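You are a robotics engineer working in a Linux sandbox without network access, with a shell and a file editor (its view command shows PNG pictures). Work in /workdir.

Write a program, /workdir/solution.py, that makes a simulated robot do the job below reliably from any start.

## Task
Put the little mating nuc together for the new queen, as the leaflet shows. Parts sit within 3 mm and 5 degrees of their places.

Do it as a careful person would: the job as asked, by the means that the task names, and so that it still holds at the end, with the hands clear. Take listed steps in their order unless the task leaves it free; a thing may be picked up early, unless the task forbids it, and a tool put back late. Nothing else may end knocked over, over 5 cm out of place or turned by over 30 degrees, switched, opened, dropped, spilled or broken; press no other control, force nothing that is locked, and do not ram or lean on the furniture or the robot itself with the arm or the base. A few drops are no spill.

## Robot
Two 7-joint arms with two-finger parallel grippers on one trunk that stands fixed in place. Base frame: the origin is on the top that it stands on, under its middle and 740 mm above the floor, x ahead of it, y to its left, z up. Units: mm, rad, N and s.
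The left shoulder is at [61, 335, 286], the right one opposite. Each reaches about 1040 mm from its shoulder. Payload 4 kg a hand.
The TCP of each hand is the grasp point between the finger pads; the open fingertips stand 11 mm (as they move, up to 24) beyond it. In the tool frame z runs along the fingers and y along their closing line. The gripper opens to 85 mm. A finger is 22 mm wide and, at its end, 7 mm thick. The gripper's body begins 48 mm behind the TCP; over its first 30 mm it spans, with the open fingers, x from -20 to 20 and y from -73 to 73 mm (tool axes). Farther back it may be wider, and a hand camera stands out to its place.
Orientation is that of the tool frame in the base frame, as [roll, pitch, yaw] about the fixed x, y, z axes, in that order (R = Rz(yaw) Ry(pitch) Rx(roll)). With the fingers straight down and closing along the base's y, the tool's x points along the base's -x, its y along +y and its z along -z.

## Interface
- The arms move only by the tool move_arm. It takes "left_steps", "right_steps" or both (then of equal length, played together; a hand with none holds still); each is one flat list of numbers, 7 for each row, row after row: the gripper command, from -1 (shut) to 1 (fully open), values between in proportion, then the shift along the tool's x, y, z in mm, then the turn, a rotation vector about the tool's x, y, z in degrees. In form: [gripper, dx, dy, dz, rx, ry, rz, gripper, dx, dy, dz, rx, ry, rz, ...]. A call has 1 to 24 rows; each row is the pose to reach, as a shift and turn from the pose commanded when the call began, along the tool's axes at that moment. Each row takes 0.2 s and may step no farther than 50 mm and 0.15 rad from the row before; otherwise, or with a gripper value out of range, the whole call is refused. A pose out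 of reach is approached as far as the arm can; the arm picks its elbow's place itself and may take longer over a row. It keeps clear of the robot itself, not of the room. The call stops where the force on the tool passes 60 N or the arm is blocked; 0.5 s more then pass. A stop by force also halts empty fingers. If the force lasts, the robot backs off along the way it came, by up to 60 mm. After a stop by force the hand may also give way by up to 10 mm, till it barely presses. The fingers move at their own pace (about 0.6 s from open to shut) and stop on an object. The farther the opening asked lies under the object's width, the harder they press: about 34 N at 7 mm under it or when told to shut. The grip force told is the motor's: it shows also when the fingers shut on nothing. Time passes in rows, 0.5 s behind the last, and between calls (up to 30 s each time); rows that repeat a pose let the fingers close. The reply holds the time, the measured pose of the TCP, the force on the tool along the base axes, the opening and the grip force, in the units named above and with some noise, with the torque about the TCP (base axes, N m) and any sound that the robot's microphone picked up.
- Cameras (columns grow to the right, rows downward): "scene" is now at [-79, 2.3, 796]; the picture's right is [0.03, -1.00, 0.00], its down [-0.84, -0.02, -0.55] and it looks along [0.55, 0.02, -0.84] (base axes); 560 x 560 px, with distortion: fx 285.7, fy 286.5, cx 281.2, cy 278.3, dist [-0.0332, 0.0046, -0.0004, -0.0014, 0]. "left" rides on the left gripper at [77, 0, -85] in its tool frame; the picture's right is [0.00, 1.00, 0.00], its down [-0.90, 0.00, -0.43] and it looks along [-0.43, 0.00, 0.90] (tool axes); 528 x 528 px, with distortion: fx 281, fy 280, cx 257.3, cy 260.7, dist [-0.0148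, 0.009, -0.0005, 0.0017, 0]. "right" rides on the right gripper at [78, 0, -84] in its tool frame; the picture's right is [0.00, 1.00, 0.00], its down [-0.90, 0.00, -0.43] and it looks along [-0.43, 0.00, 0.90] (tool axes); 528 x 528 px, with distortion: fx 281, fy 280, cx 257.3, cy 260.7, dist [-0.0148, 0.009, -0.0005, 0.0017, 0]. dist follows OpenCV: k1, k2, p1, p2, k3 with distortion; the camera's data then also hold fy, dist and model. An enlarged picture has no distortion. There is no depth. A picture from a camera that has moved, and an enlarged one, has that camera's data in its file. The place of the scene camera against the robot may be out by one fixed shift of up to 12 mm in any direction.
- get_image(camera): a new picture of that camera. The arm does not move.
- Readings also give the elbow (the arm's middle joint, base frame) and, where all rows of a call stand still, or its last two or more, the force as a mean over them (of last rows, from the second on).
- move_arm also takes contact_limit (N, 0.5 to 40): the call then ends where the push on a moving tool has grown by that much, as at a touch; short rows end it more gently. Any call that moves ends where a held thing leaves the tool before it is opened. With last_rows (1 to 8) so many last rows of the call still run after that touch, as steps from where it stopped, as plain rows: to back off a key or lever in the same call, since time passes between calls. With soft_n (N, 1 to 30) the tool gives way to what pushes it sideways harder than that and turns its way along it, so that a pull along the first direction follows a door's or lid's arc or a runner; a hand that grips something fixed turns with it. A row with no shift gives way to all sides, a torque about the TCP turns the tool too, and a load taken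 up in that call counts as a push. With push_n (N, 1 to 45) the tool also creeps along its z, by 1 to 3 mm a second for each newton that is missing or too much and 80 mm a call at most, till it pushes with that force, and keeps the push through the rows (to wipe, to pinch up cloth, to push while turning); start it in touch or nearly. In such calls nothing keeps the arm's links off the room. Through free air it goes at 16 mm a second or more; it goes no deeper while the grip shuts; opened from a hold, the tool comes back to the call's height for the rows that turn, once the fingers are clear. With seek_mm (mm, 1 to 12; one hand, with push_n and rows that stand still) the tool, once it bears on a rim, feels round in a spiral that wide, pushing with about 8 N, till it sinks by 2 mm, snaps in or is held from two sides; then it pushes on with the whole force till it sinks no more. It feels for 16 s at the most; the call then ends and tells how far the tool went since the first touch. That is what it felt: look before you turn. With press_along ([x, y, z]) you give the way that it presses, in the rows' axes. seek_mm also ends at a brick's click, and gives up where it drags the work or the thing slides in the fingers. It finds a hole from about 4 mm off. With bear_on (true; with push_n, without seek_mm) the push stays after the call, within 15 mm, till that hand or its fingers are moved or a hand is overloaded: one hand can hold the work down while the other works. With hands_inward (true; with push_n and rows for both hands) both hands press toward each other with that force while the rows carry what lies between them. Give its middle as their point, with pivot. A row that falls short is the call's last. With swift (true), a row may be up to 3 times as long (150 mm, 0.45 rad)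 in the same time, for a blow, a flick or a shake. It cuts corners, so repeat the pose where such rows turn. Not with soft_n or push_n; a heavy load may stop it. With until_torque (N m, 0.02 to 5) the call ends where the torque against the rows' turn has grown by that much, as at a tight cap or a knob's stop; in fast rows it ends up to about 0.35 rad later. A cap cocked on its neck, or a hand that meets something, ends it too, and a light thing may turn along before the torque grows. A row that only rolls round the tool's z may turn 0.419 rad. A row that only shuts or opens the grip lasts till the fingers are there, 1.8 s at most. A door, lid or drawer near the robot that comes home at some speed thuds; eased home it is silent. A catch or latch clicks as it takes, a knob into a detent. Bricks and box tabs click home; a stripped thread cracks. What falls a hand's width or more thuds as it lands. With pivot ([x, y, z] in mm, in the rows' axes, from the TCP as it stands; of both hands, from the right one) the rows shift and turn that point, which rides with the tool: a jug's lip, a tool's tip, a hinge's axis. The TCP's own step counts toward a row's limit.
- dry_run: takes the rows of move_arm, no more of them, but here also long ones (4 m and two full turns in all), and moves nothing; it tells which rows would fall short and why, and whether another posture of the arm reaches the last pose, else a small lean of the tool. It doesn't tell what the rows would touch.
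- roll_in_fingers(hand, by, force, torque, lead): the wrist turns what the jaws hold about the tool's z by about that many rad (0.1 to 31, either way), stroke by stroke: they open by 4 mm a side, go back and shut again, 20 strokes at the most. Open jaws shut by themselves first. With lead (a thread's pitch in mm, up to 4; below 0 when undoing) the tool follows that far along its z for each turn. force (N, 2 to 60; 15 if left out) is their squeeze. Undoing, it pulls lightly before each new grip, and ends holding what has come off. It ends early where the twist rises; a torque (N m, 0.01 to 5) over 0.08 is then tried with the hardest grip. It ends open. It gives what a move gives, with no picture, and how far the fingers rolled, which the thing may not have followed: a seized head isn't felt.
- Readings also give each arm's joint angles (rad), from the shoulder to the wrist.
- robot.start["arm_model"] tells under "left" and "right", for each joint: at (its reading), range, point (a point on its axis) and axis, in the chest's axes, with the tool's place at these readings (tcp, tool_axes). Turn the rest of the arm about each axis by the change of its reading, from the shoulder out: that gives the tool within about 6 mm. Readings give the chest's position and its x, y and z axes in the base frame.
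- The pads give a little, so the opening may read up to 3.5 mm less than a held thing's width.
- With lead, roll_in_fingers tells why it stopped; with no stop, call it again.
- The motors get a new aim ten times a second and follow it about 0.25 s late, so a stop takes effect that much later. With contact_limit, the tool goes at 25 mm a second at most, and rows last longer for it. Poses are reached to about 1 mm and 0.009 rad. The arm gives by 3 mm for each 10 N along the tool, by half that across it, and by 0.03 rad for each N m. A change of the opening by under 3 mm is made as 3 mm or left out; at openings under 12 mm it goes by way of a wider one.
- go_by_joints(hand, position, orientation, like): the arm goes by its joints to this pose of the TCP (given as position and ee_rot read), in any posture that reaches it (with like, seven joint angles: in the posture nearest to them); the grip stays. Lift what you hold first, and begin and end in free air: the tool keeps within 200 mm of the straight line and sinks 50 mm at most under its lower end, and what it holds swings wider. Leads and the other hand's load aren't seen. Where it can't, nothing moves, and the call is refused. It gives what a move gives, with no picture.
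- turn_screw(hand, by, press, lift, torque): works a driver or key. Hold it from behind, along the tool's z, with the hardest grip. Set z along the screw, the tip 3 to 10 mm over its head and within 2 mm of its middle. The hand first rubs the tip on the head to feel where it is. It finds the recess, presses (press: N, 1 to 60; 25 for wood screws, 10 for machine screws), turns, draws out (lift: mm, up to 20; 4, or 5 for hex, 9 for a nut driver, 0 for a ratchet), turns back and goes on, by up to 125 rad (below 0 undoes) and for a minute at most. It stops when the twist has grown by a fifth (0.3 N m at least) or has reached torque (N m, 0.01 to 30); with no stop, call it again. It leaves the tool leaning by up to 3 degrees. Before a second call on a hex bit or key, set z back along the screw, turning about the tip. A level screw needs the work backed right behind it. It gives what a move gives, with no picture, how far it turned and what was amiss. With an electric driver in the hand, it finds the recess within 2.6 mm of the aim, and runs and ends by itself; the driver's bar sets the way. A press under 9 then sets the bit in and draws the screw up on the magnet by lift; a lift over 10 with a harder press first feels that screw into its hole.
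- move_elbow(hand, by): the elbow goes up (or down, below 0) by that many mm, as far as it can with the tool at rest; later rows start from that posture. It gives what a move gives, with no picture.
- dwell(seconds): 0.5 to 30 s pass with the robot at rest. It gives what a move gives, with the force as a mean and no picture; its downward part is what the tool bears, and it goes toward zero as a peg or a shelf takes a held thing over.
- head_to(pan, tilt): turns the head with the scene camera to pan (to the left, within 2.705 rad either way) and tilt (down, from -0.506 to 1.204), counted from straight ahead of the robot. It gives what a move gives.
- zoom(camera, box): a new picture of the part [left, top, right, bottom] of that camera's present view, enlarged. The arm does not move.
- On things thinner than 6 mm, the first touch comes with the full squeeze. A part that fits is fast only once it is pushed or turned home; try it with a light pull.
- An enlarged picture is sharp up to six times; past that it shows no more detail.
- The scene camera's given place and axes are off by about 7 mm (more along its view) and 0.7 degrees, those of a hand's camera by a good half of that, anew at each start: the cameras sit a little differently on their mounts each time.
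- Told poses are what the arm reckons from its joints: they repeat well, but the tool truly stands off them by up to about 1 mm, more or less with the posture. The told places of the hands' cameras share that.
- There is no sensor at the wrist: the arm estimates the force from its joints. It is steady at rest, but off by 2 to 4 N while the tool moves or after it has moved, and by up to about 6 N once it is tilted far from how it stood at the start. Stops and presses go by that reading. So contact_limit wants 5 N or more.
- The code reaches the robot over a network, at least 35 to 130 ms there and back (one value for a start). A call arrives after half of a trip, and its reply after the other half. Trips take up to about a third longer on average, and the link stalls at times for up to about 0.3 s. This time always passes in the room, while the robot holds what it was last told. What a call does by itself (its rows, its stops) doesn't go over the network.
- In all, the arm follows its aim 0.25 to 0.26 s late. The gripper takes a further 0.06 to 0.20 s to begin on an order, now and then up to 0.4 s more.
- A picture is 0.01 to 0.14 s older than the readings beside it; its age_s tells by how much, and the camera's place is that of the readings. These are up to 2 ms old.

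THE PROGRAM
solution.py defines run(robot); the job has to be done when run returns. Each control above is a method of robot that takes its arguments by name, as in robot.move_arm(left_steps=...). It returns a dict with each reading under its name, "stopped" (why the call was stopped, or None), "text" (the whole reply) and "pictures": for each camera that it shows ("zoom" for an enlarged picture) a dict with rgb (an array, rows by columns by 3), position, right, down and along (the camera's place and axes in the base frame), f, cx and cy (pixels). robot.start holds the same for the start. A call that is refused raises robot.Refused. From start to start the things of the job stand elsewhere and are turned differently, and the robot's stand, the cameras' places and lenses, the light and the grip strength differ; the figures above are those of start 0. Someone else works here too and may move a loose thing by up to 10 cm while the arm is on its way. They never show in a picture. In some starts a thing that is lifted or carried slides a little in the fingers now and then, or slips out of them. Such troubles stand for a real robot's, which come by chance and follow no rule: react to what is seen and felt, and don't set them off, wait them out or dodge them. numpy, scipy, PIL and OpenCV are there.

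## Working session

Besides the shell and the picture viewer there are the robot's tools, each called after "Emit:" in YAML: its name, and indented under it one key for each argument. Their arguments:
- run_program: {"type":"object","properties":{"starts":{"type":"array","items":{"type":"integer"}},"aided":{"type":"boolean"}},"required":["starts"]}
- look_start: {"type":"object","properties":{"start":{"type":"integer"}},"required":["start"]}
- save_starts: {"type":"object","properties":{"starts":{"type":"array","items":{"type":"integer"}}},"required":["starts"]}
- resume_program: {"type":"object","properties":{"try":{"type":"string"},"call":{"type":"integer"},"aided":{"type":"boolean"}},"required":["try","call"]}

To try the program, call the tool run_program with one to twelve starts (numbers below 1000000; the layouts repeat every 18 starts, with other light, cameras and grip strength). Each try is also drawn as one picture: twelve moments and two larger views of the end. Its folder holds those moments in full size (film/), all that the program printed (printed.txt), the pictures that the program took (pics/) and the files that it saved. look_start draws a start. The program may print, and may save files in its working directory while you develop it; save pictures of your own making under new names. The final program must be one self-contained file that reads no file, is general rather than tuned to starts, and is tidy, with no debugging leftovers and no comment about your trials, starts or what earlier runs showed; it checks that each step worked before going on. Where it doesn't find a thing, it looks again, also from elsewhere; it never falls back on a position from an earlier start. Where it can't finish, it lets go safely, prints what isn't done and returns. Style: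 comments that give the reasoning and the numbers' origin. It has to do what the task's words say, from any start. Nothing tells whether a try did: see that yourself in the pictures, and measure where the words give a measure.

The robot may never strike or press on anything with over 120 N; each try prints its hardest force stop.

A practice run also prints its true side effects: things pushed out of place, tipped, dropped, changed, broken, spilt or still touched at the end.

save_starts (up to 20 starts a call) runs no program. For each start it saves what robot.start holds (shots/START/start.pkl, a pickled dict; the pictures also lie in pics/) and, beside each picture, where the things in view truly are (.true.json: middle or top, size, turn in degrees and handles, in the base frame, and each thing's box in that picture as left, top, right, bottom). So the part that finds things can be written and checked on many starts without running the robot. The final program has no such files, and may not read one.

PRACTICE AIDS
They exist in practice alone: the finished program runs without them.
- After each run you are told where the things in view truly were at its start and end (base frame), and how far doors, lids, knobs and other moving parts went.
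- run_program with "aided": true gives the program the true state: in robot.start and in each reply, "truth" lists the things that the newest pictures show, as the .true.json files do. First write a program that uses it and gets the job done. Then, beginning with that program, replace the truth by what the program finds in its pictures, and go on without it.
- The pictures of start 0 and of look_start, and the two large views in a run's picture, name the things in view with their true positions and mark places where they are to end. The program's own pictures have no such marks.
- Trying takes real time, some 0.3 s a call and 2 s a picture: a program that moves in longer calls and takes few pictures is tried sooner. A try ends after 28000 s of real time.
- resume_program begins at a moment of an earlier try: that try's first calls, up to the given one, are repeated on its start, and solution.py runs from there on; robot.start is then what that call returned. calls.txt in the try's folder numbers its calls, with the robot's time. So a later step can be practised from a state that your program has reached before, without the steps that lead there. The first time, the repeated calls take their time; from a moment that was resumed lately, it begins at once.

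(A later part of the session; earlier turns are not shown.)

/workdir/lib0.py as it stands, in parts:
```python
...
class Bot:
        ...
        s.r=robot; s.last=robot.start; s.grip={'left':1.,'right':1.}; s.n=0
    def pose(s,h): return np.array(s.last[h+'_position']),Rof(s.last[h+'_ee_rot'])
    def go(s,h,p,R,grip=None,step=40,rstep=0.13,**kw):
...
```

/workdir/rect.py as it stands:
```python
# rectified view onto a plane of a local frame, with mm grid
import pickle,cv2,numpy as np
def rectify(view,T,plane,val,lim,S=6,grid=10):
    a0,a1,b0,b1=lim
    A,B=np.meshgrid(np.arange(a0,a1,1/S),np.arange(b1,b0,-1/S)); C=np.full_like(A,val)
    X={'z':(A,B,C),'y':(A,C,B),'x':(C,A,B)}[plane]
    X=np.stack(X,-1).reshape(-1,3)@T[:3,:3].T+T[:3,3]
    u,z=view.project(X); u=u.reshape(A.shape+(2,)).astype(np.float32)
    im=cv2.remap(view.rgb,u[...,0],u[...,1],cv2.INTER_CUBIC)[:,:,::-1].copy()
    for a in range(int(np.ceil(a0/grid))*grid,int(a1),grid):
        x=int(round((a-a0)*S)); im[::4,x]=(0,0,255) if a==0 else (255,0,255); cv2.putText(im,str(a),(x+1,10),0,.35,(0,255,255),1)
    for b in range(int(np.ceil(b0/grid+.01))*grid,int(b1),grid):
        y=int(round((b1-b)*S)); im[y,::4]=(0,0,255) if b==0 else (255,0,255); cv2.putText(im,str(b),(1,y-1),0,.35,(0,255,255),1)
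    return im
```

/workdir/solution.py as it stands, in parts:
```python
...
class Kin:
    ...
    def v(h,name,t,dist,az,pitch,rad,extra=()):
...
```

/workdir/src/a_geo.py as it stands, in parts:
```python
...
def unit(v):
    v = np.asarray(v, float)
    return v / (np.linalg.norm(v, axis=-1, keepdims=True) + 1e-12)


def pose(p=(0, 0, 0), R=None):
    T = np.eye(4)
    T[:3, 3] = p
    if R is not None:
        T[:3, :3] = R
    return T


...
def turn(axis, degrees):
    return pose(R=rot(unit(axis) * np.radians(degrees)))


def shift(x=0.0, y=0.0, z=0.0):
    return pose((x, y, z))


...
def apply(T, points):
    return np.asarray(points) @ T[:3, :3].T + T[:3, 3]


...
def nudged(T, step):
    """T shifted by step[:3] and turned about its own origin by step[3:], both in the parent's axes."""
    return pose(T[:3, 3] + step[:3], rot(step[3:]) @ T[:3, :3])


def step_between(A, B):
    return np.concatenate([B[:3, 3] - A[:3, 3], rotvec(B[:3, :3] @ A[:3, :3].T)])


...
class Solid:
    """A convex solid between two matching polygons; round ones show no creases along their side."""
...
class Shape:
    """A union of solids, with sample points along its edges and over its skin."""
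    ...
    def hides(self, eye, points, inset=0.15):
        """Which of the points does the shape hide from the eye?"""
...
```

```bash
cd /workdir; cat > src/c_view.py <<'E'
# ---------------------------------------------------------------- pictures and the fitting of edges

class Thing:
    """A part. Its pose is told in the base frame, or in the tool frame of the hand that holds it."""

    def __init__(self, kind, shape, T=None, hand=None):
        self.kind, self.shape, self.T, self.hand = kind, shape, T, hand

    def at(self, T):
        return Thing(self.kind, self.shape, T, self.hand)

    def place(self, tools):
        return self.T if self.hand is None else tools[self.hand] @ self.T


class View:
    """A picture without distortion, with the hands' poses at that time. mounts corrects the cameras' told places."""

    def __init__(self, picture, camera, tools, openings, mounts):
        self.camera, self.tools, self.openings, self.mounts = camera, tools, openings, mounts
        self.f, self.centre = picture["f"], np.array([picture["cx"], picture["cy"]])
        self.rgb = np.ascontiguousarray(picture["rgb"])
        if "dist" in picture:
            K = np.array([[self.f, 0, self.centre[0]], [0, picture["fy"], self.centre[1]], [0, 0, 1]])
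            square = K.copy()
            square[1, 1] = self.f
            self.rgb = cv2.undistort(self.rgb, K, np.array(picture["dist"], float), None, square)
        axes = np.array([picture["right"], picture["down"], picture["along"]]).T
        self.told = pose(picture["position"], Rotation.from_matrix(axes).as_matrix())
        self.size = np.array(self.rgb.shape[1::-1])

    @property
    def T(self):
        return self.told @ self.mounts[self.camera]

    def project(self, points):
        T = self.T
        local = (points - T[:3, 3]) @ T[:3, :3]
        depth = np.maximum(local[..., 2], 1.0)
        return self.centre + self.f * local[..., :2] / depth[..., None], depth

    def contains(self, pixels, margin=2):
        return np.all((pixels > margin) & (pixels < self.size - 1 - margin), axis=-1)

    def rays(self, pixels):
        local = np.concatenate([(pixels - self.centre) / self.f, np.ones(np.shape(pixels)[:-1] + (1,))], -1)
        return unit(local @ self.T[:3, :3].T)

    @cached_property
    def slopes(self):
        """Colour change per pixel, to the right and downward, relative to the brightness: shade hides no edge."""
        image = np.log(cv2.GaussianBlur(self.rgb.astype(np.float32), (0, 0), 0.8) + 25)
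        return cv2.Sobel(image, -1, 1, 0, scale=1 / 8), cv2.Sobel(image, -1, 0, 1, scale=1 / 8)

    def hidden(self, points, things):
        """Which points (base frame) lie behind one of these things or behind a gripper?"""
        eye = self.T[:3, 3]
        blockers = [(t.shape, t.place(self.tools), 0.15) for t in things if not t.shape.clear]
        blockers += [(gripper_shape(round(self.openings[h]), h != self.camera), self.tools[h], 0) for h in self.tools]
        hidden = np.zeros(len(points), bool)
        way = points - eye
        for shape, T, inset in blockers:
            middle = apply(T, shape.middle) - eye
            nearest = np.clip(way @ middle / np.sum(way * way, 1), 0, 1)[:, None] * way
            maybe = ~hidden & (np.linalg.norm(nearest - middle, axis=1) < shape.radius)
            if maybe.any():
                back = inv(T)
                hidden[maybe] = shape.hides(apply(back, eye), apply(back, points[maybe]), inset)
        return hidden

    def outline(self, thing, others):
        """Numbers of the thing's edge samples that this picture can show."""
        edges, T = thing.shape.edges, thing.place(self.tools)
        to_eye = unit(apply(inv(T), self.T[:3, 3]) - edges["points"])
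        a, b = np.sum(to_eye * edges["n1"], 1), np.sum(to_eye * edges["n2"], 1)
        shown = (a * b < 0) | (edges["crease"] & (np.minimum(a, b) > 0))
        shown &= np.abs(np.sum(to_eye * edges["along"], 1)) < 0.97
        points = apply(T, edges["points"])
        shown &= self.contains(self.project(points)[0])
        numbers = np.flatnonzero(shown)
        return numbers[~self.hidden(points[numbers], [thing] + others)]


def sample(image, pixels):
    pixels = pixels.astype(np.float32)
    return cv2.remap(image, pixels[..., 0], pixels[..., 1], cv2.INTER_LINEAR, borderMode=cv2.BORDER_CONSTANT)


class Match:
    """The picture's edges (the three strongest) that run beside each visible edge sample of a thing."""

    def __init__(self, view, thing, others, reach):
        self.view, self.thing = view, thing
        self.numbers = view.outline(thing, others)
        self.count = len(self.numbers)
        if not self.count:
            return
        edges, T = thing.shape.edges, thing.place(view.tools)
        self.points = edges["points"][self.numbers]
        world = apply(T, self.points)
        self.pixels, depth = view.project(world)
        along = unit(view.project(world + edges["along"][self.numbers] @ T[:3, :3].T)[0] - self.pixels)
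        self.across = along[:, ::-1] * (1, -1)
        self.mm = depth / view.f
        half = int(np.clip(reach / np.median(self.mm), 3, 60)) + 1
        line = self.pixels[:, None] + np.arange(-half, half + 1)[None, :, None] * self.across[:, None]
        gx, gy = (sum(sample(g, line + k * along[:, None]) for k in (-1.5, 0, 1.5)) / 3 for g in view.slopes)
        cx, cy = self.across.T[:, :, None, None].astype(np.float32)
        strength = np.linalg.norm(gx * cx + gy * cy, axis=2)
        slanted = np.linalg.norm(gy * cx - gx * cy, axis=2)
        before, here, after = strength[:, :-2], strength[:, 1:-1], strength[:, 2:]
        peaks = np.where((here >= before) & (here > after) & (slanted[:, 1:-1] < 0.6 * here), here, 0)
        best = np.argsort(-peaks, axis=1)[:, :3]
        before, here, after, peaks = (np.take_along_axis(a, best, 1) for a in (before, here, after, peaks))
        self.found = best + 1 - half + np.clip((after - before) / (2 * (2 * here - before - after) + 1e-9), -1, 1)
        # A slope of 0.012 a pixel is the grain of the pictures; from about 0.05 on an edge is beyond doubt.
        self.trust = np.clip((peaks - 0.012) / 0.04, 0, 1) * (0.5 + 0.5 * peaks / (peaks[:, :1] + 1e-9))

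    def misses(self, spread):
        """For each sample: mm from the model's edge to the likeliest edge of the picture, and its weight."""
        pixels = self.view.project(apply(self.thing.place(self.view.tools), self.points))[0]
        miss = (self.found - np.sum((pixels - self.pixels) * self.across, 1)[:, None]) * self.mm[:, None]
        spread = np.maximum(spread, 0.8 * self.mm)[:, None]
        weight = self.trust * np.exp(-0.5 * (miss / spread) ** 2)
        pick = np.arange(self.count), weight.argmax(1)
        return miss[pick], weight[pick]

    def gradients(self):
        """How the misses shrink with a step of the thing, and with a step of the camera on its mount."""
        view, thing = self.view, self.thing
        T, C = thing.place(view.tools), view.T
        world = apply(T, self.points)
        local = (world - C[:3, 3]) @ C[:3, :3]
        g = np.c_[self.across, -np.sum(self.across * local[:, :2], 1) / local[:, 2]]
        of_camera = -np.c_[g, np.cross(local, g)]
        parent = np.eye(3) if thing.hand is None else view.tools[thing.hand][:3, :3]
        g, lever = g @ C[:3, :3].T @ parent, (world - T[:3, 3]) @ parent
        return np.c_[g, np.cross(lever, g)], of_camera


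def fit(views, things, others=(), reaches=(8, 3, 1.5), priors=None, cameras=(), mount_sigma=(3.0, 0.006)):
    """Move the things, and the named cameras on their mounts, till the model's edges lie on the pictures' edges.

    priors gives for a thing (expected pose, six standard deviations). Returns for each thing the share of its
    visible edge that is found, and the number of samples behind that.
    """
    priors = priors or {}
    mounts = views[0].mounts
    size = 6 * (len(things) + len(cameras))
    for reach in reaches:
        matches = [(i, Match(view, thing, [t for t in (*things, *others) if t is not thing], reach))
                   for view in views for i, thing in enumerate(things)]
        matches = [(i, m) for i, m in matches if m.count]
        for spread in reach * np.array([0.6, 0.45, 0.3, 0.2]):
            H, b = np.zeros((size, size)), np.zeros(size)
            for i, match in matches:
                miss, weight = match.misses(spread)
                J = np.zeros((match.count, size))
                J[:, 6 * i:6 * i + 6], of_camera = match.gradients()
                if match.view.camera in cameras:
                    k = 6 * (len(things) + cameras.index(match.view.camera))
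                    J[:, k:k + 6] = of_camera
                # Neighbouring samples err together, so each counts for less than its own precision.
                weight = weight / (0.5 + 2 * match.mm + spread) ** 2
                H += J.T @ (J * weight[:, None])
                b += J.T @ (weight * miss)
            pulls = [(step_between(t.T, priors[t][0]), priors[t][1]) if t in priors
                     else (np.zeros(6), [10] * 3 + [0.2] * 3) for t in things]
            pulls += [(step_between(mounts[c], np.eye(4)), np.repeat(mount_sigma, 3)) for c in cameras]
            for i, (pull, sigma) in enumerate(pulls):
                block = np.arange(6 * i, 6 * i + 6)
                H[block, block] += 1 / np.square(sigma)
                b[block] += pull / np.square(sigma)
            steps = np.linalg.solve(H, b).reshape(-1, 6)
            for thing, step in zip(things, steps):
                thing.T = nudged(thing.T, step)
            for camera, step in zip(cameras, steps[len(things):]):
                mounts[camera] = mounts[camera] @ pose(step[:3], rot(step[3:]))
    found = [np.concatenate([m.misses(0.6)[1] for k, m in matches if k == i] or [[]]) for i in range(len(things))]
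    return [(w.sum() / max(1, len(w)), len(w)) for w in found]
E
cat > src/b_parts.py <<'E'
def fingertip(opening):
    return 11 + np.sqrt(57.5 ** 2 - (37 - (85 - opening) / 2) ** 2) - 44


@lru_cache(None)
def gripper_shape(opening, whole=True):
    w, tip = opening / 2, fingertip(opening)
    solids = []
    for s in (1, -1):
        solids += [box(-11.5, 11.5, s * w, s * (w + 8), tip - 38, tip),
                   box(-14, 14, s * w, s * (w + 30), tip - 60, tip - 30)]
    return Shape(solids)

def mirrored(make):
    return [make(1), make(-1)]

BODY=Shape([*mirrored(lambda s: box(-108,108,s*62,s*68,0,107,'blue')),*mirrored(lambda s: box(s*102,s*108,-62,62,0,107,'blue'))])
E
cat > dev.py <<'E'
import glob,pickle,json,sys,os,time
exec(''.join(open(f).read() for f in sorted(glob.glob('/workdir/src/*.py'))))
from rect import rectify
def truth(s):
    seen={}
    for c in ['scene','left','right']:
        for t in json.load(open(f'/workdir/shots/{s%18}/pics/000_{c}.true.json'))['things']:
            seen[(t['name'],tuple(t['centre']))]=t
    return list(seen.values())
def oldview(path,cam,mounts):
    return View(pickle.load(open(path+'.pkl','rb')),cam,{},{},mounts)
def overlay(v,things,others=(),scale=1):
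    im=cv2.resize(v.rgb[:,:,::-1],None,fx=scale,fy=scale,interpolation=cv2.INTER_CUBIC)
    for t in things:
        n=v.outline(t,[o for o in (*things,*others) if o is not t])
        u=v.project(apply(t.place(v.tools),t.shape.edges['points'][n]))[0]
        for x,y in (u+.5)*scale-.5: cv2.circle(im,(int(x*16),int(y*16)),10,(255,0,255),-1,cv2.LINE_AA,4)
    return im
def montage(ims,n,name='/workdir/m.png'):
    h=max(i.shape[0] for i in ims); w=max(i.shape[1] for i in ims)
    ims=[cv2.copyMakeBorder(i,0,h-i.shape[0],0,w-i.shape[1],cv2.BORDER_CONSTANT) for i in ims]
    while len(ims)%n: ims.append(np.zeros_like(ims[0]))
    cv2.imwrite(name,np.vstack([np.hstack(ims[i:i+n]) for i in range(0,len(ims),n)]))
def fmt(T): return '(%.1f %.1f %.1f | %.2f %.2f %.2f)'%(*T[:3,3],*Rotation.from_matrix(T[:3,:3]).as_euler('xyz',degrees=True))
np.set_printoptions(precision=2,suppress=True,linewidth=160)
E
cat > t1.py <<'E'
from dev import *
mounts={'left':np.eye(4),'right':np.eye(4)}
d='runs/005_start1/'
V={n:oldview(d+n,'left',mounts) for n in 'top in1 in2 in3 out sl_w top_0 top_1 top_2 top_3 in1_0 in1_1 out_0 out_1 in2_0 in3_0'.split()}
body=Thing('body',BODY,shift(503,34,9)@turn(EZ,45)@shift(0,4,0))
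vs=[V[n] for n in 'top in1 in2 in3 out'.split()]
t=time.time()
print(fit(vs,[body],reaches=(10,5,3,2,1.5),cameras=['left'],priors={body:(body.T,[1,1,.1,.001,.001,.01])}),time.time()-t)
print(fmt(body.T),fmt(mounts['left']))
montage([overlay(v,[body]) for v in vs],3)
E
python3 t1.py
```

```text
[(np.float64(0.5800118300016385), 2876)] 0.19572138786315918
(501.0 36.1 9.0 | -0.01 -0.01 45.28) (-2.7 0.5 3.9 | -0.05 0.29 0.14)
```

View /workdir/m.png

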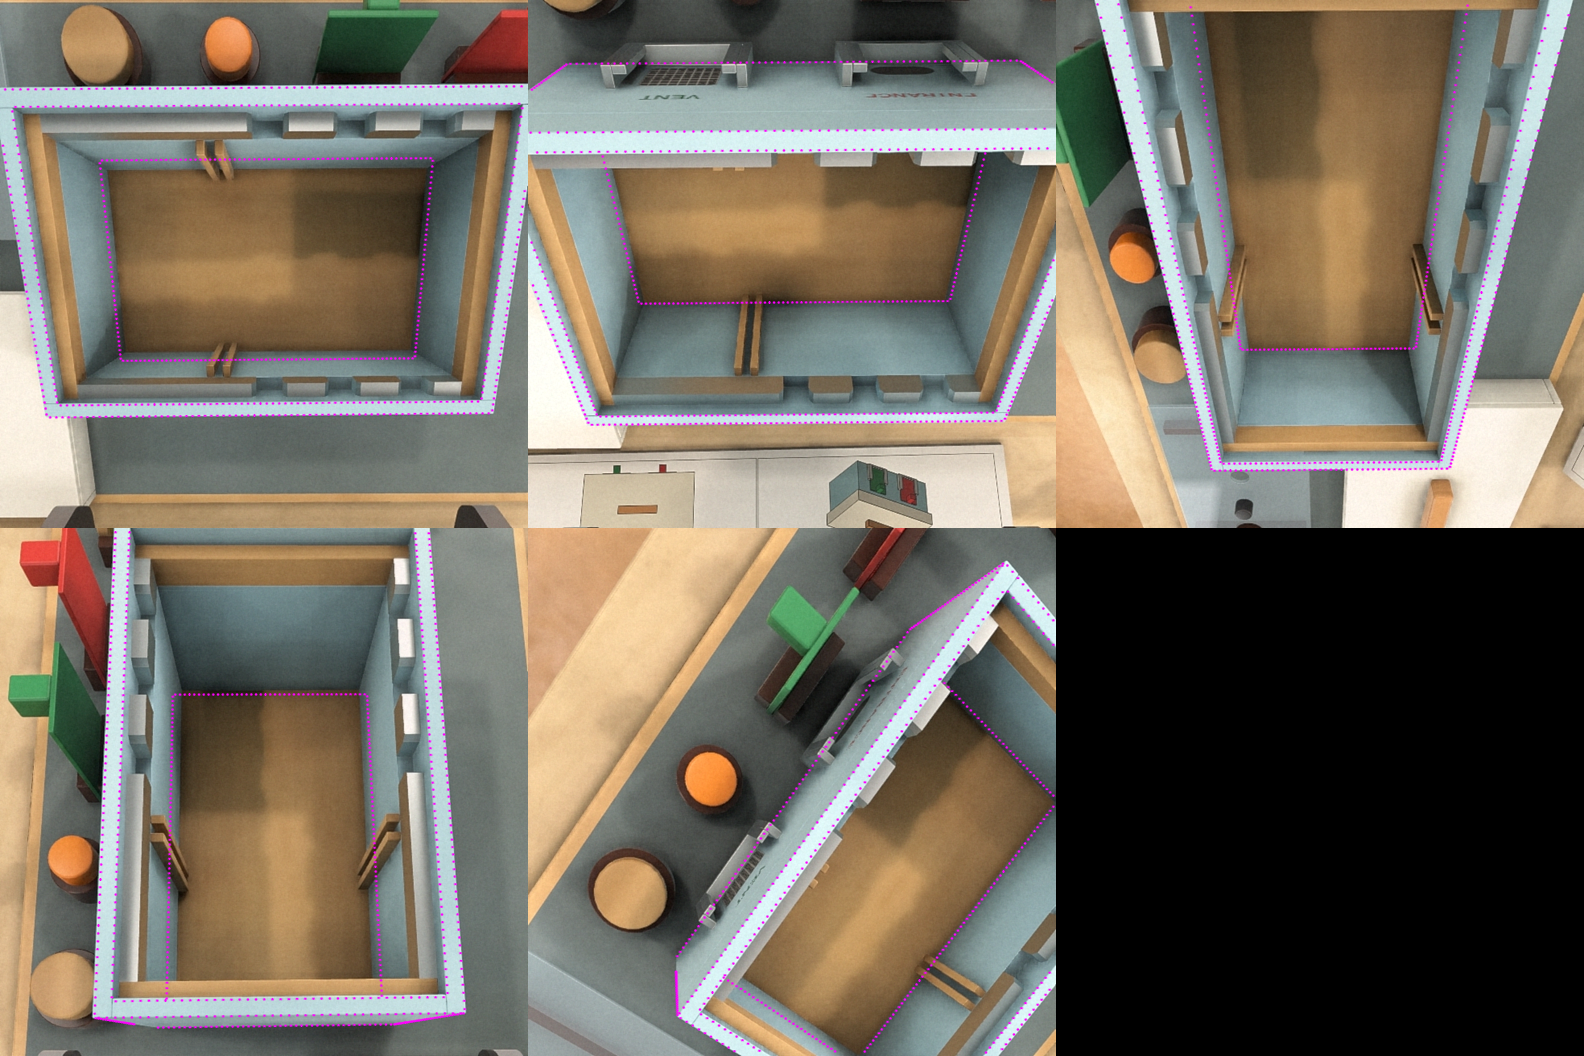

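```bash
cd /workdir; cat >> t1.py <<'E'
T=body.T
ims=[rectify(V['top'],T,'z',99,(-112,112,-70,70),S=6),rectify(V['in1'],T,'y',55,(-112,112,-5,110),S=6)]
montage(ims,1)
E
python3 t1.py
```

```text
[(np.float64(0.5800118300016385), 2876)] 0.18799400329589844
(501.0 36.1 9.0 | -0.01 -0.01 45.28) (-2.7 0.5 3.9 | -0.05 0.29 0.14)
```

View /workdir/m.png

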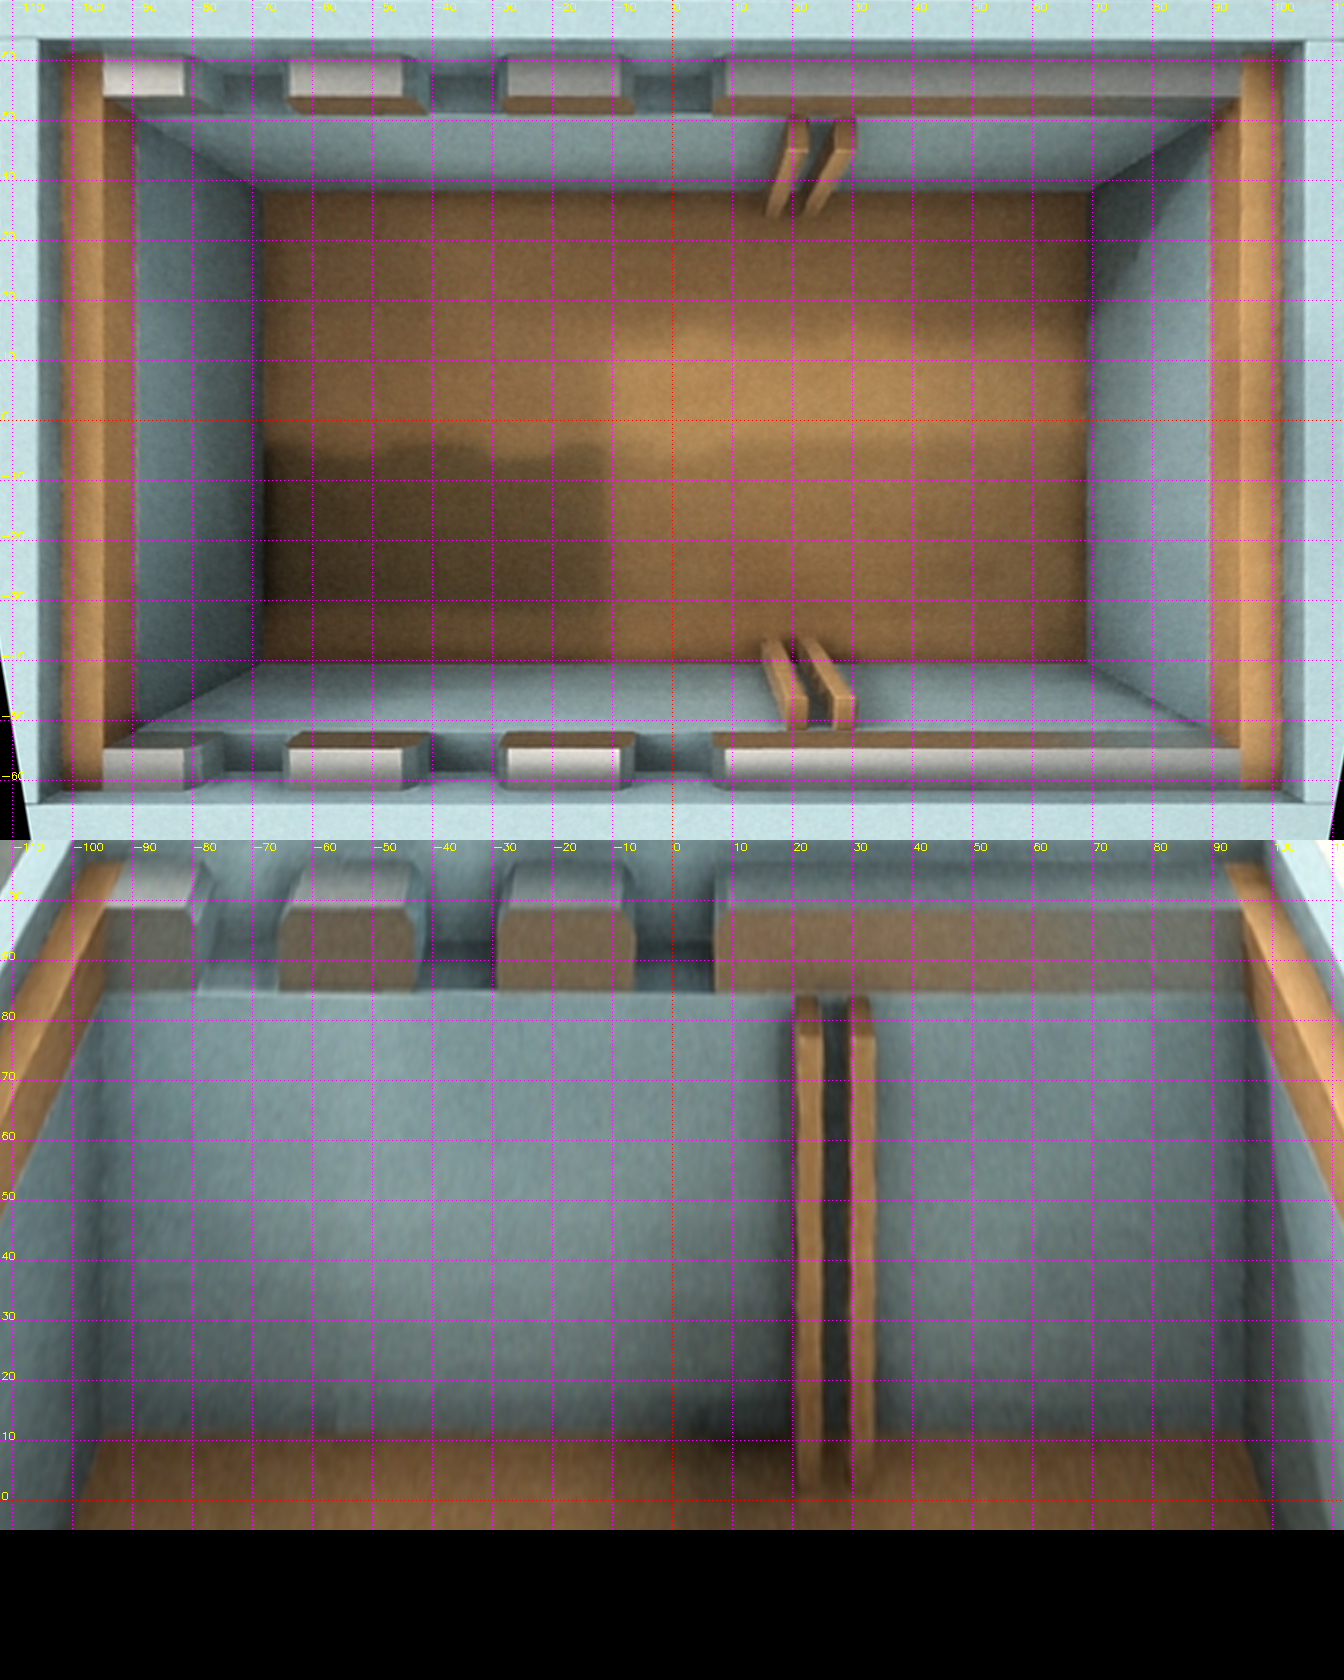

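```bash
cd /workdir; cat > dimfit.py <<'E'
from dev import *
def edge_table(solids):
    A=[];B=[]
    for s in solids:
        for a,b,*_ in (s.edges() if s.drawn else ()): A.append(a);B.append(b)
    return np.array(A),np.array(B)
def dimfit(make,P,sets,free=None,reaches=(2,1.5,1,1,.7),gap=2.,mounts=None,cams=(),fixpose=(),others=(),sig=2.0):
    """sets: list of (views, thing, sigma6)"""
    free=free or list(P); P0=dict(P); P=dict(P)
    T0=[t.T.copy() for _,t,_ in sets]
    for reach in reaches:
        so=make(P); sh=Shape(so,gap); A,B=edge_table(so); E=sh.edges
        d=B-A; L=np.sum(d*d,1)
        t=np.clip(((E['points'][:,None]-A)*d).sum(2)/L,0,1)
        dist=np.linalg.norm(A+t[...,None]*d-E['points'][:,None],axis=2)+10*(1-np.abs(E['along']@unit(d).T))
        k=dist.argmin(1); t=t[np.arange(len(k)),k][:,None]
        D=[]
        for n in free:
            Q=dict(P);Q[n]+=.01; A2,B2=edge_table(make(Q))
            D.append(((A2[k]*(1-t)+B2[k]*t)-(A[k]*(1-t)+B[k]*t))/.01)
        D=np.stack(D,-1)
        nf=len(free); size=nf+6*len(sets)+6*len(cams); H=np.zeros((size,size));b=np.zeros(size); ws=[]
        for i,(views,th,sg) in enumerate(sets):
            th.shape=sh
            for v in views:
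                m=Match(v,th,list(others),reach*1.5)
                if not m.count: continue
                miss,w=m.misses(reach*.6); Jt,Jc=m.gradients(); J=np.zeros((m.count,size)); ws.append(w)
                g=Jt[:,:3]@th.T[:3,:3]
                J[:,:nf]=np.einsum('ni,nik->nk',g,D[m.numbers]); J[:,nf+6*i:nf+6*i+6]=Jt
                if v.camera in cams: j=nf+6*len(sets)+6*cams.index(v.camera); J[:,j:j+6]=Jc
                w=w/(.3+2*m.mm)**2
                H+=J.T@(J*w[:,None]); b+=J.T@(w*miss)
            bl=np.arange(nf+6*i,nf+6*i+6); H[bl,bl]+=1/np.square(sg); b[bl]+=step_between(th.T,T0[i])/np.square(sg)
        for j,n in enumerate(free): H[j,j]+=1/sig**2; b[j]+=(P0[n]-P[n])/sig**2
        for j,c in enumerate(cams):
            bl=np.arange(6)+nf+6*len(sets)+6*j; sg=np.repeat([3,.006],3); H[bl,bl]+=1/sg**2; b[bl]+=step_between(mounts[c],np.eye(4))/sg**2
        x=np.linalg.solve(H,b); sd=np.sqrt(np.diag(np.linalg.inv(H)))
        for j,n in enumerate(free): P[n]+=x[j]
        for i,(_,th,_) in enumerate(sets): th.T=nudged(th.T,x[nf+6*i:nf+6*i+6])
        for j,c in enumerate(cams): s=x[nf+6*len(sets)+6*j:][:6]; mounts[c]=mounts[c]@pose(s[:3],rot(s[3:]))
    print(' '.join(f'{n}={P[n]:.2f}({s:.1f})' for n,s in zip(free,sd)),'share %.2f'%np.concatenate(ws).mean())
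    sh=Shape(make(P),gap)
    for _,th,_ in sets: th.shape=sh; print('  ',fmt(th.T))
    for c in cams: print('  ',c,fmt(mounts[c]))
    return P
E
cat > t2.py <<'E'
from dimfit import *
mounts={'left':pose((-2.7,.5,3.9),rot(np.radians([-.05,.29,.14]))),'right':np.eye(4)}
d='runs/005_start1/'
V={n:oldview(d+n,'left',mounts) for n in 'top in1 in2 in3 out top_0 top_1 top_2 top_3 in1_0 in1_1 out_0 out_1 in2_0 in3_0'.split()}
body=Thing('body',BODY,shift(501,36.1,9)@turn(EZ,45.28))
def tooth(x0,x1,y0,y1,z0,z1,z2,c0,c1):
    ring=[(x0,z0),(x1,z0),(x1,z1),(x1-c1,z2),(x0+c0,z2),(x0,z1)]
    return Solid([(x,y0,z) for x,z in ring],[(x,y1,z) for x,z in ring],'steel')
def make(P):
    g=type('o',(),P); S=[]
    for s in (1,-1):
        S+=[box(-g.X,g.X,s*g.Yi,s*g.Y,0,g.H,'blue'),box(s*g.Xi,s*g.X,-g.Yi,g.Yi,0,g.H,'blue'),
            box(-g.Xi,g.Xi,s*g.y,s*g.Yi,0,g.h,'blue'),box(s*g.x,s*g.Xi,-g.y,g.y,0,g.h,'blue'),
            box(s*g.x,s*g.Xi,-g.Yi,g.Yi,g.h,g.hl,'wood')]
        e=[-g.x,g.n0-2*g.p-g.w,g.n0-2*g.p+g.w,g.n0-g.p-g.w,g.n0-g.p+g.w,g.n0-g.w,g.n0+g.w,g.x]
        for i in range(4): S.append(tooth(e[2*i],e[2*i+1],s*g.y,s*g.Yi,g.h,g.hc,g.ht,g.c if i else .01,g.c if i<3 else .01))
        for k in (1,-1): S.append(box(g.gx+k*g.gw,g.gx+k*g.gW,s*g.gy,s*g.y,g.fl,g.gh,'wood'))
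        for k in (1,-1):
            cx=g.cx1 if s>0 else g.cx0
            S+=[box(cx+k*g.cw,cx+k*g.cW,-g.Y,-g.cy,g.cz0,g.ch,'steel'),box(cx+k*g.lw,cx+k*g.cw,-g.ly,-g.cy,g.cz1,g.ch,'steel')]
        S.append(box(cx-g.cw,cx+g.cw,-g.Y,-g.cy,g.cz0,g.cz1,'steel'))
    S.append(box(-g.x,g.x,-g.y,g.y,0,g.fl,'wood'))
    return S
P=dict(X=108,Y=68,Xi=102,Yi=62,H=107,x=95,y=55,h=85,hl=99,n0=0,p=36,w=6.8,hc=95,ht=99,c=2,gx=27,gw=2.5,gW=6.5,gy=49,gh=84,fl=10,cx0=-45,cx1=45,cw=25,cW=29,cy=76,ly=73,lw=19,cz0=4,cz1=10,ch=50)
if __name__=='__main__':
    P=dimfit(make,P,[(list(V.values()),body,[1,1,.01,.001,.001,.01])],free=[k for k in P if k not in 'X H'.split() and k[0] not in 'l' and k not in ('cx0','cx1','cw','cW','cy','cz0','cz1','ch')],mounts=mounts,cams=['left'])
    T=body.T
    montage([rectify(V['in1'],T,'y',-76,(-90,90,-5,70),S=7),rectify(V['out'],T,'y',-76,(-90,90,-5,70),S=7),rectify(V['in1'],T,'z',50,(-90,90,-90,-60),S=7),rectify(V['out'],T,'z',50,(-90,90,-90,-60),S=7)],1)
E
python3 t2.py
```

```text
Y=67.81(0.0) Xi=100.79(0.0) Yi=60.87(0.0) x=93.74(0.0) y=53.78(0.0) h=85.99(0.1) hl=99.15(0.1) n0=0.11(0.1) p=35.90(0.0) w=6.72(0.0) hc=96.42(0.1) ht=99.61(0.1) c=1.96(0.1) gx=26.14(0.0) gw=2.23(0.1) gW=6.06(0.1) gy=47.98(0.0) gh=85.16(0.2) fl=13.22(0.1) share 0.84
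   (500.5 36.0 9.0 | -0.01 0.09 45.12)
   left (-2.0 0.5 6.1 | 0.01 0.15 0.24)
```

View /workdir/m.png

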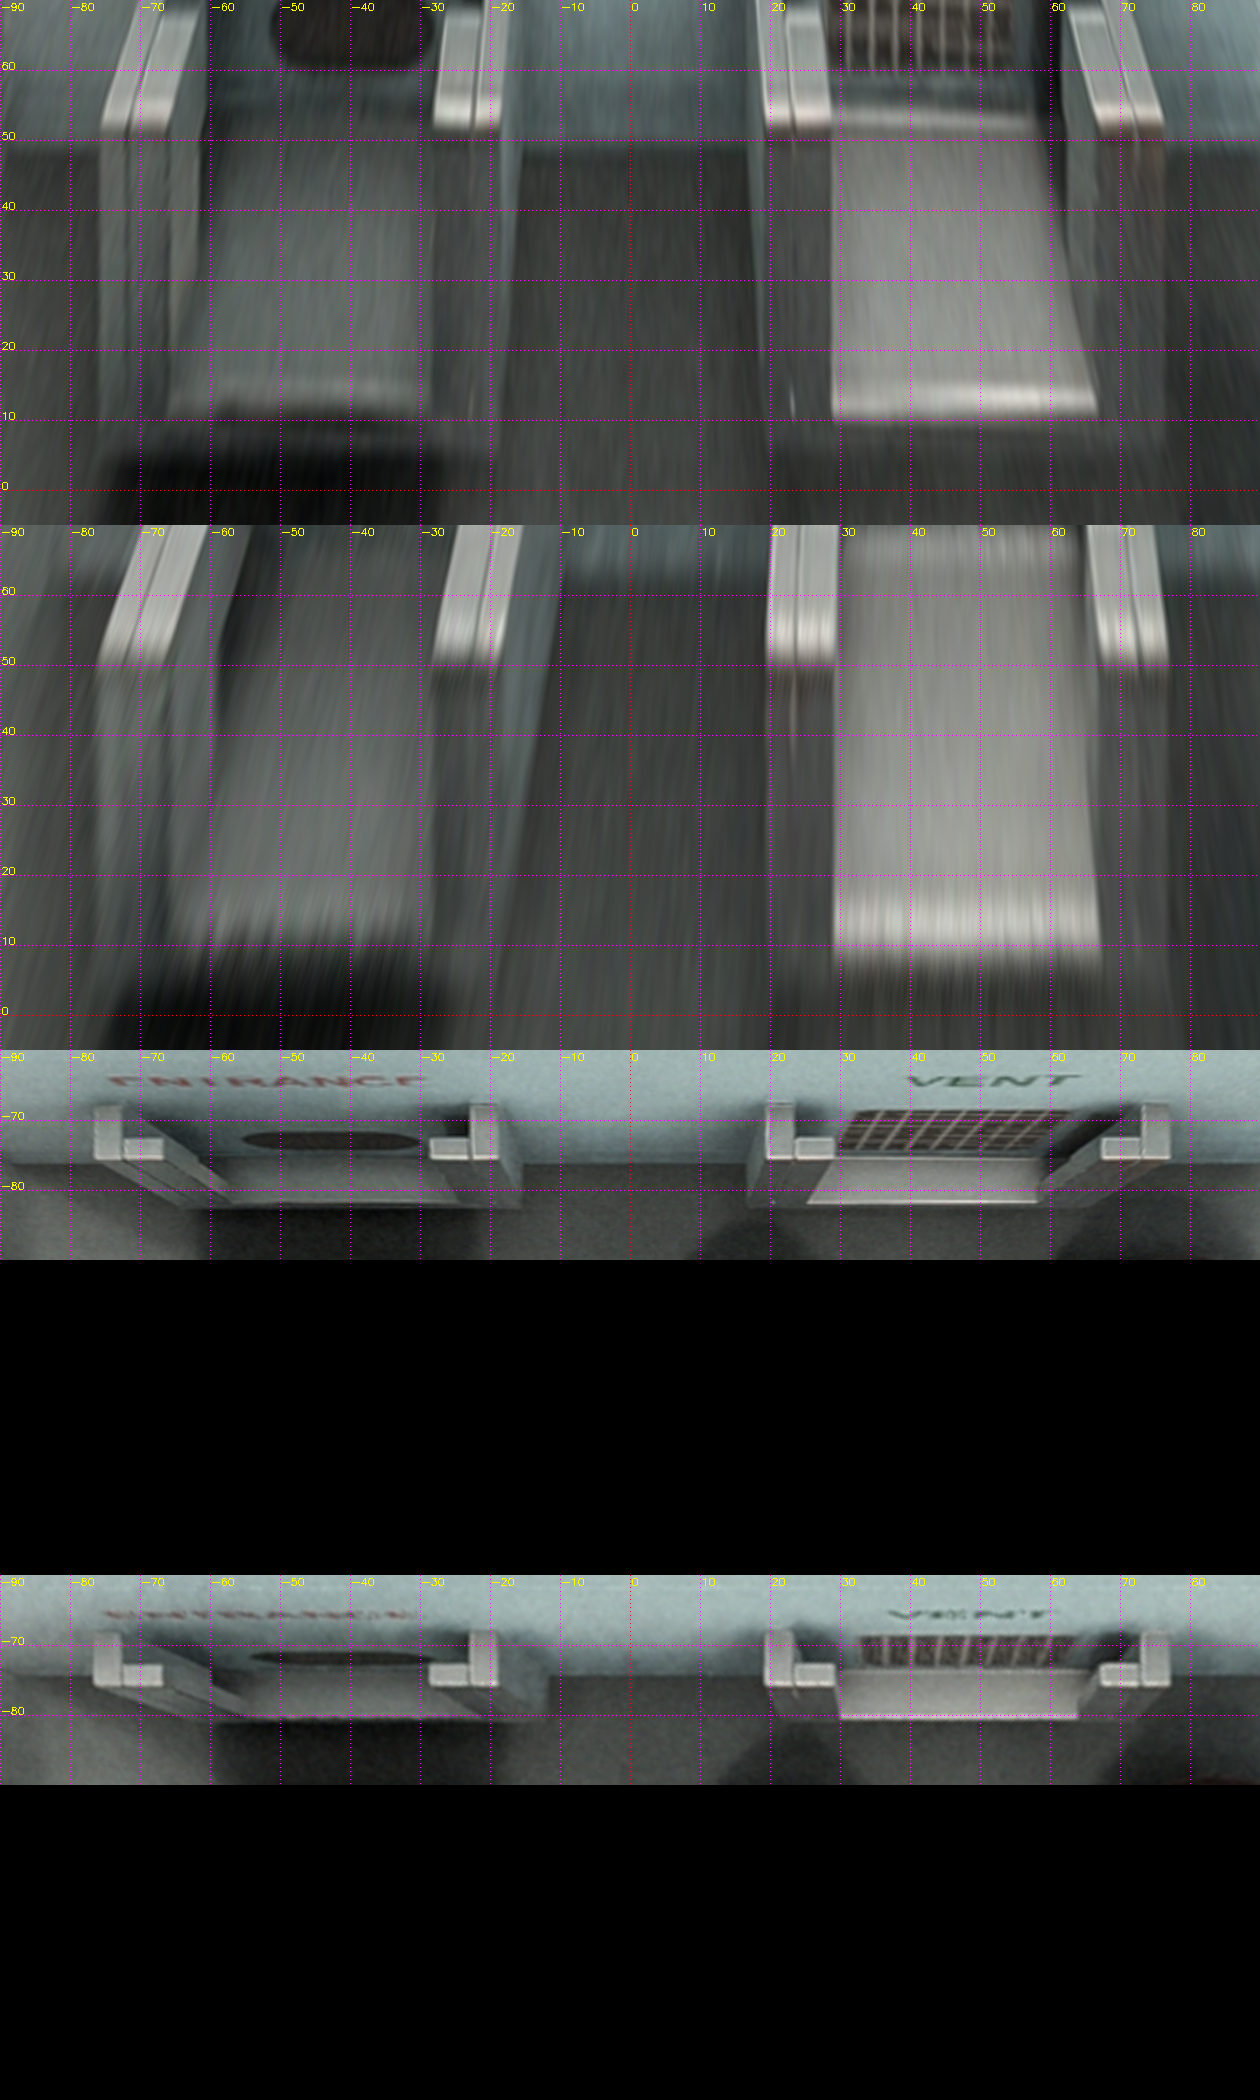

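```bash
cd /workdir; python3 - <<'E'
s=open('src/c_view.py').read()
a=s.index('    @cached_property\n    def slopes'); b=s.index('    def hidden(')
s=s[:a]+'''    @cached_property
    def smooth(self):
        return cv2.GaussianBlur(self.rgb.astype(np.float32), (0, 0), 0.8)

    @cached_property
    def slopes(self):
        """Colour change per pixel, to the right and downward."""
        return cv2.Sobel(self.smooth, -1, 1, 0, scale=1 / 8), cv2.Sobel(self.smooth, -1, 0, 1, scale=1 / 8)

'''+s[b:]
s=s.replace('''        best = np.argsort(-peaks''','''        peaks /= sample(view.smooth, line[:, 1:-1]).mean(2) + 25  # so that shade hides no edge
        best = np.argsort(-peaks''')
open('src/c_view.py','w').write(s)
E
cat > t3.py <<'E'
from dev import *
mounts={'left':np.eye(4),'right':np.eye(4)}
d='runs/005_start1/'
for n in 'top in1 top_0 top_3 out_1 fe ex3 sl2_0'.split():
    z=oldview(d+n,'left',mounts); w=oldview(d+n+'_w','left',mounts)
    k=w.f/z.f
    uu,vv=np.meshgrid(np.arange(528.),np.arange(528.))
    mx=((uu-z.centre[0])*k+w.centre[0]).astype('f'); my=((vv-z.centre[1])*k+w.centre[1]).astype('f')
    a=cv2.remap(w.rgb,mx,my,cv2.INTER_CUBIC).astype('f').mean(2); b=cv2.GaussianBlur(z.rgb.astype('f').mean(2),(0,0),.8/k)
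    W=np.eye(2,3,dtype='f'); cc,W=cv2.findTransformECC(b,a,W,cv2.MOTION_AFFINE)
    print(n,'zoom %.2f'%(1/k),'shift of wide in wide px',(W@[264,264,1]-264)*k,'scale',W[0,0],W[1,1],cc)
E
python3 t3.py
```

```text
top zoom 1.70 shift of wide in wide px [-0.48 -0.14] scale 1.0013857 1.0008652 0.9929366502205952
in1 zoom 1.84 shift of wide in wide px [-0.17 -0.32] scale 1.0018646 1.000079 0.9936535456772795
top_0 zoom 3.37 shift of wide in wide px [-0.18  0.17] scale 0.9995123 1.0092541 0.9907673216402221
top_3 zoom 3.72 shift of wide in wide px [-0.43 -0.28] scale 0.9980146 1.0010384 0.9841898410948176
out_1 zoom 5.95 shift of wide in wide px [-0.26 -0.41] scale 0.992153 0.99256045 0.9872376167870707
fe zoom 2.79 shift of wide in wide px [-0.3 -0.3] scale 1.0013692 1.0021772 0.9887643684925239
ex3 zoom 2.53 shift of wide in wide px [-0.28 -0.14] scale 0.9985218 1.0008187 0.9910845907048597
sl2_0 zoom 3.56 shift of wide in wide px [-0.19 -0.07] scale 1.001716 1.0072353 0.9943589136360995
```

```bash
cd /workdir; sed -i 's/np.array(\[picture\["cx"\], picture\["cy"\]\])$/np.array([picture["cx"], picture["cy"]]) - 0.5  # told from a pixel'"'"'s corner/' src/c_view.py
cat > t4.py <<'E'
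from t2 import *
P.update(Xi=101,Yi=61,x=94,y=54,h=86,gx=26.1,gw=2.2,gW=6.1,gy=48,gh=85,fl=13,cx0=-48,cx1=48,cw=24.7,cW=28.7,cy=75.5,ly=72.4,lw=19,cz0=6,cz1=11,ch=51)
vs=list(V.values())
P=dimfit(make,P,[(vs,body,[1,1,.01,.001,.001,.01])],free=[k for k in P if k not in 'X'.split()],mounts=mounts,cams=['left'],reaches=(2,1.5,1,1,1,.7,.7,.7,.7,.7))
pickle.dump((P,mounts,body.T),open('body.pkl','wb'))
montage([overlay(V[n],[body]) for n in 'top in3 out_0 out_1 in1_0 in1_1'.split()],3)
E
python3 t4.py
```

```text
Y=67.84(0.0) Xi=100.97(0.0) Yi=61.00(0.0) H=107.56(0.1) x=94.01(0.0) y=53.95(0.0) h=86.03(0.1) hl=99.36(0.1) n0=0.08(0.1) p=36.00(0.0) w=6.74(0.0) hc=96.57(0.2) ht=99.82(0.1) c=2.00(0.1) gx=26.18(0.0) gw=2.30(0.1) gW=6.08(0.1) gy=48.13(0.0) gh=85.25(0.2) fl=13.22(0.1) cx0=-47.94(0.1) cx1=48.26(0.1) cw=25.00(0.1) cW=29.04(0.1) cy=75.69(0.1) ly=72.66(0.1) lw=18.99(0.1) cz0=5.96(0.8) cz1=7.61(0.6) ch=49.76(0.5) share 0.87
   (500.6 36.0 9.0 | 0.01 0.10 45.14)
   left (-2.2 0.6 5.3 | 0.01 0.15 0.22)
```

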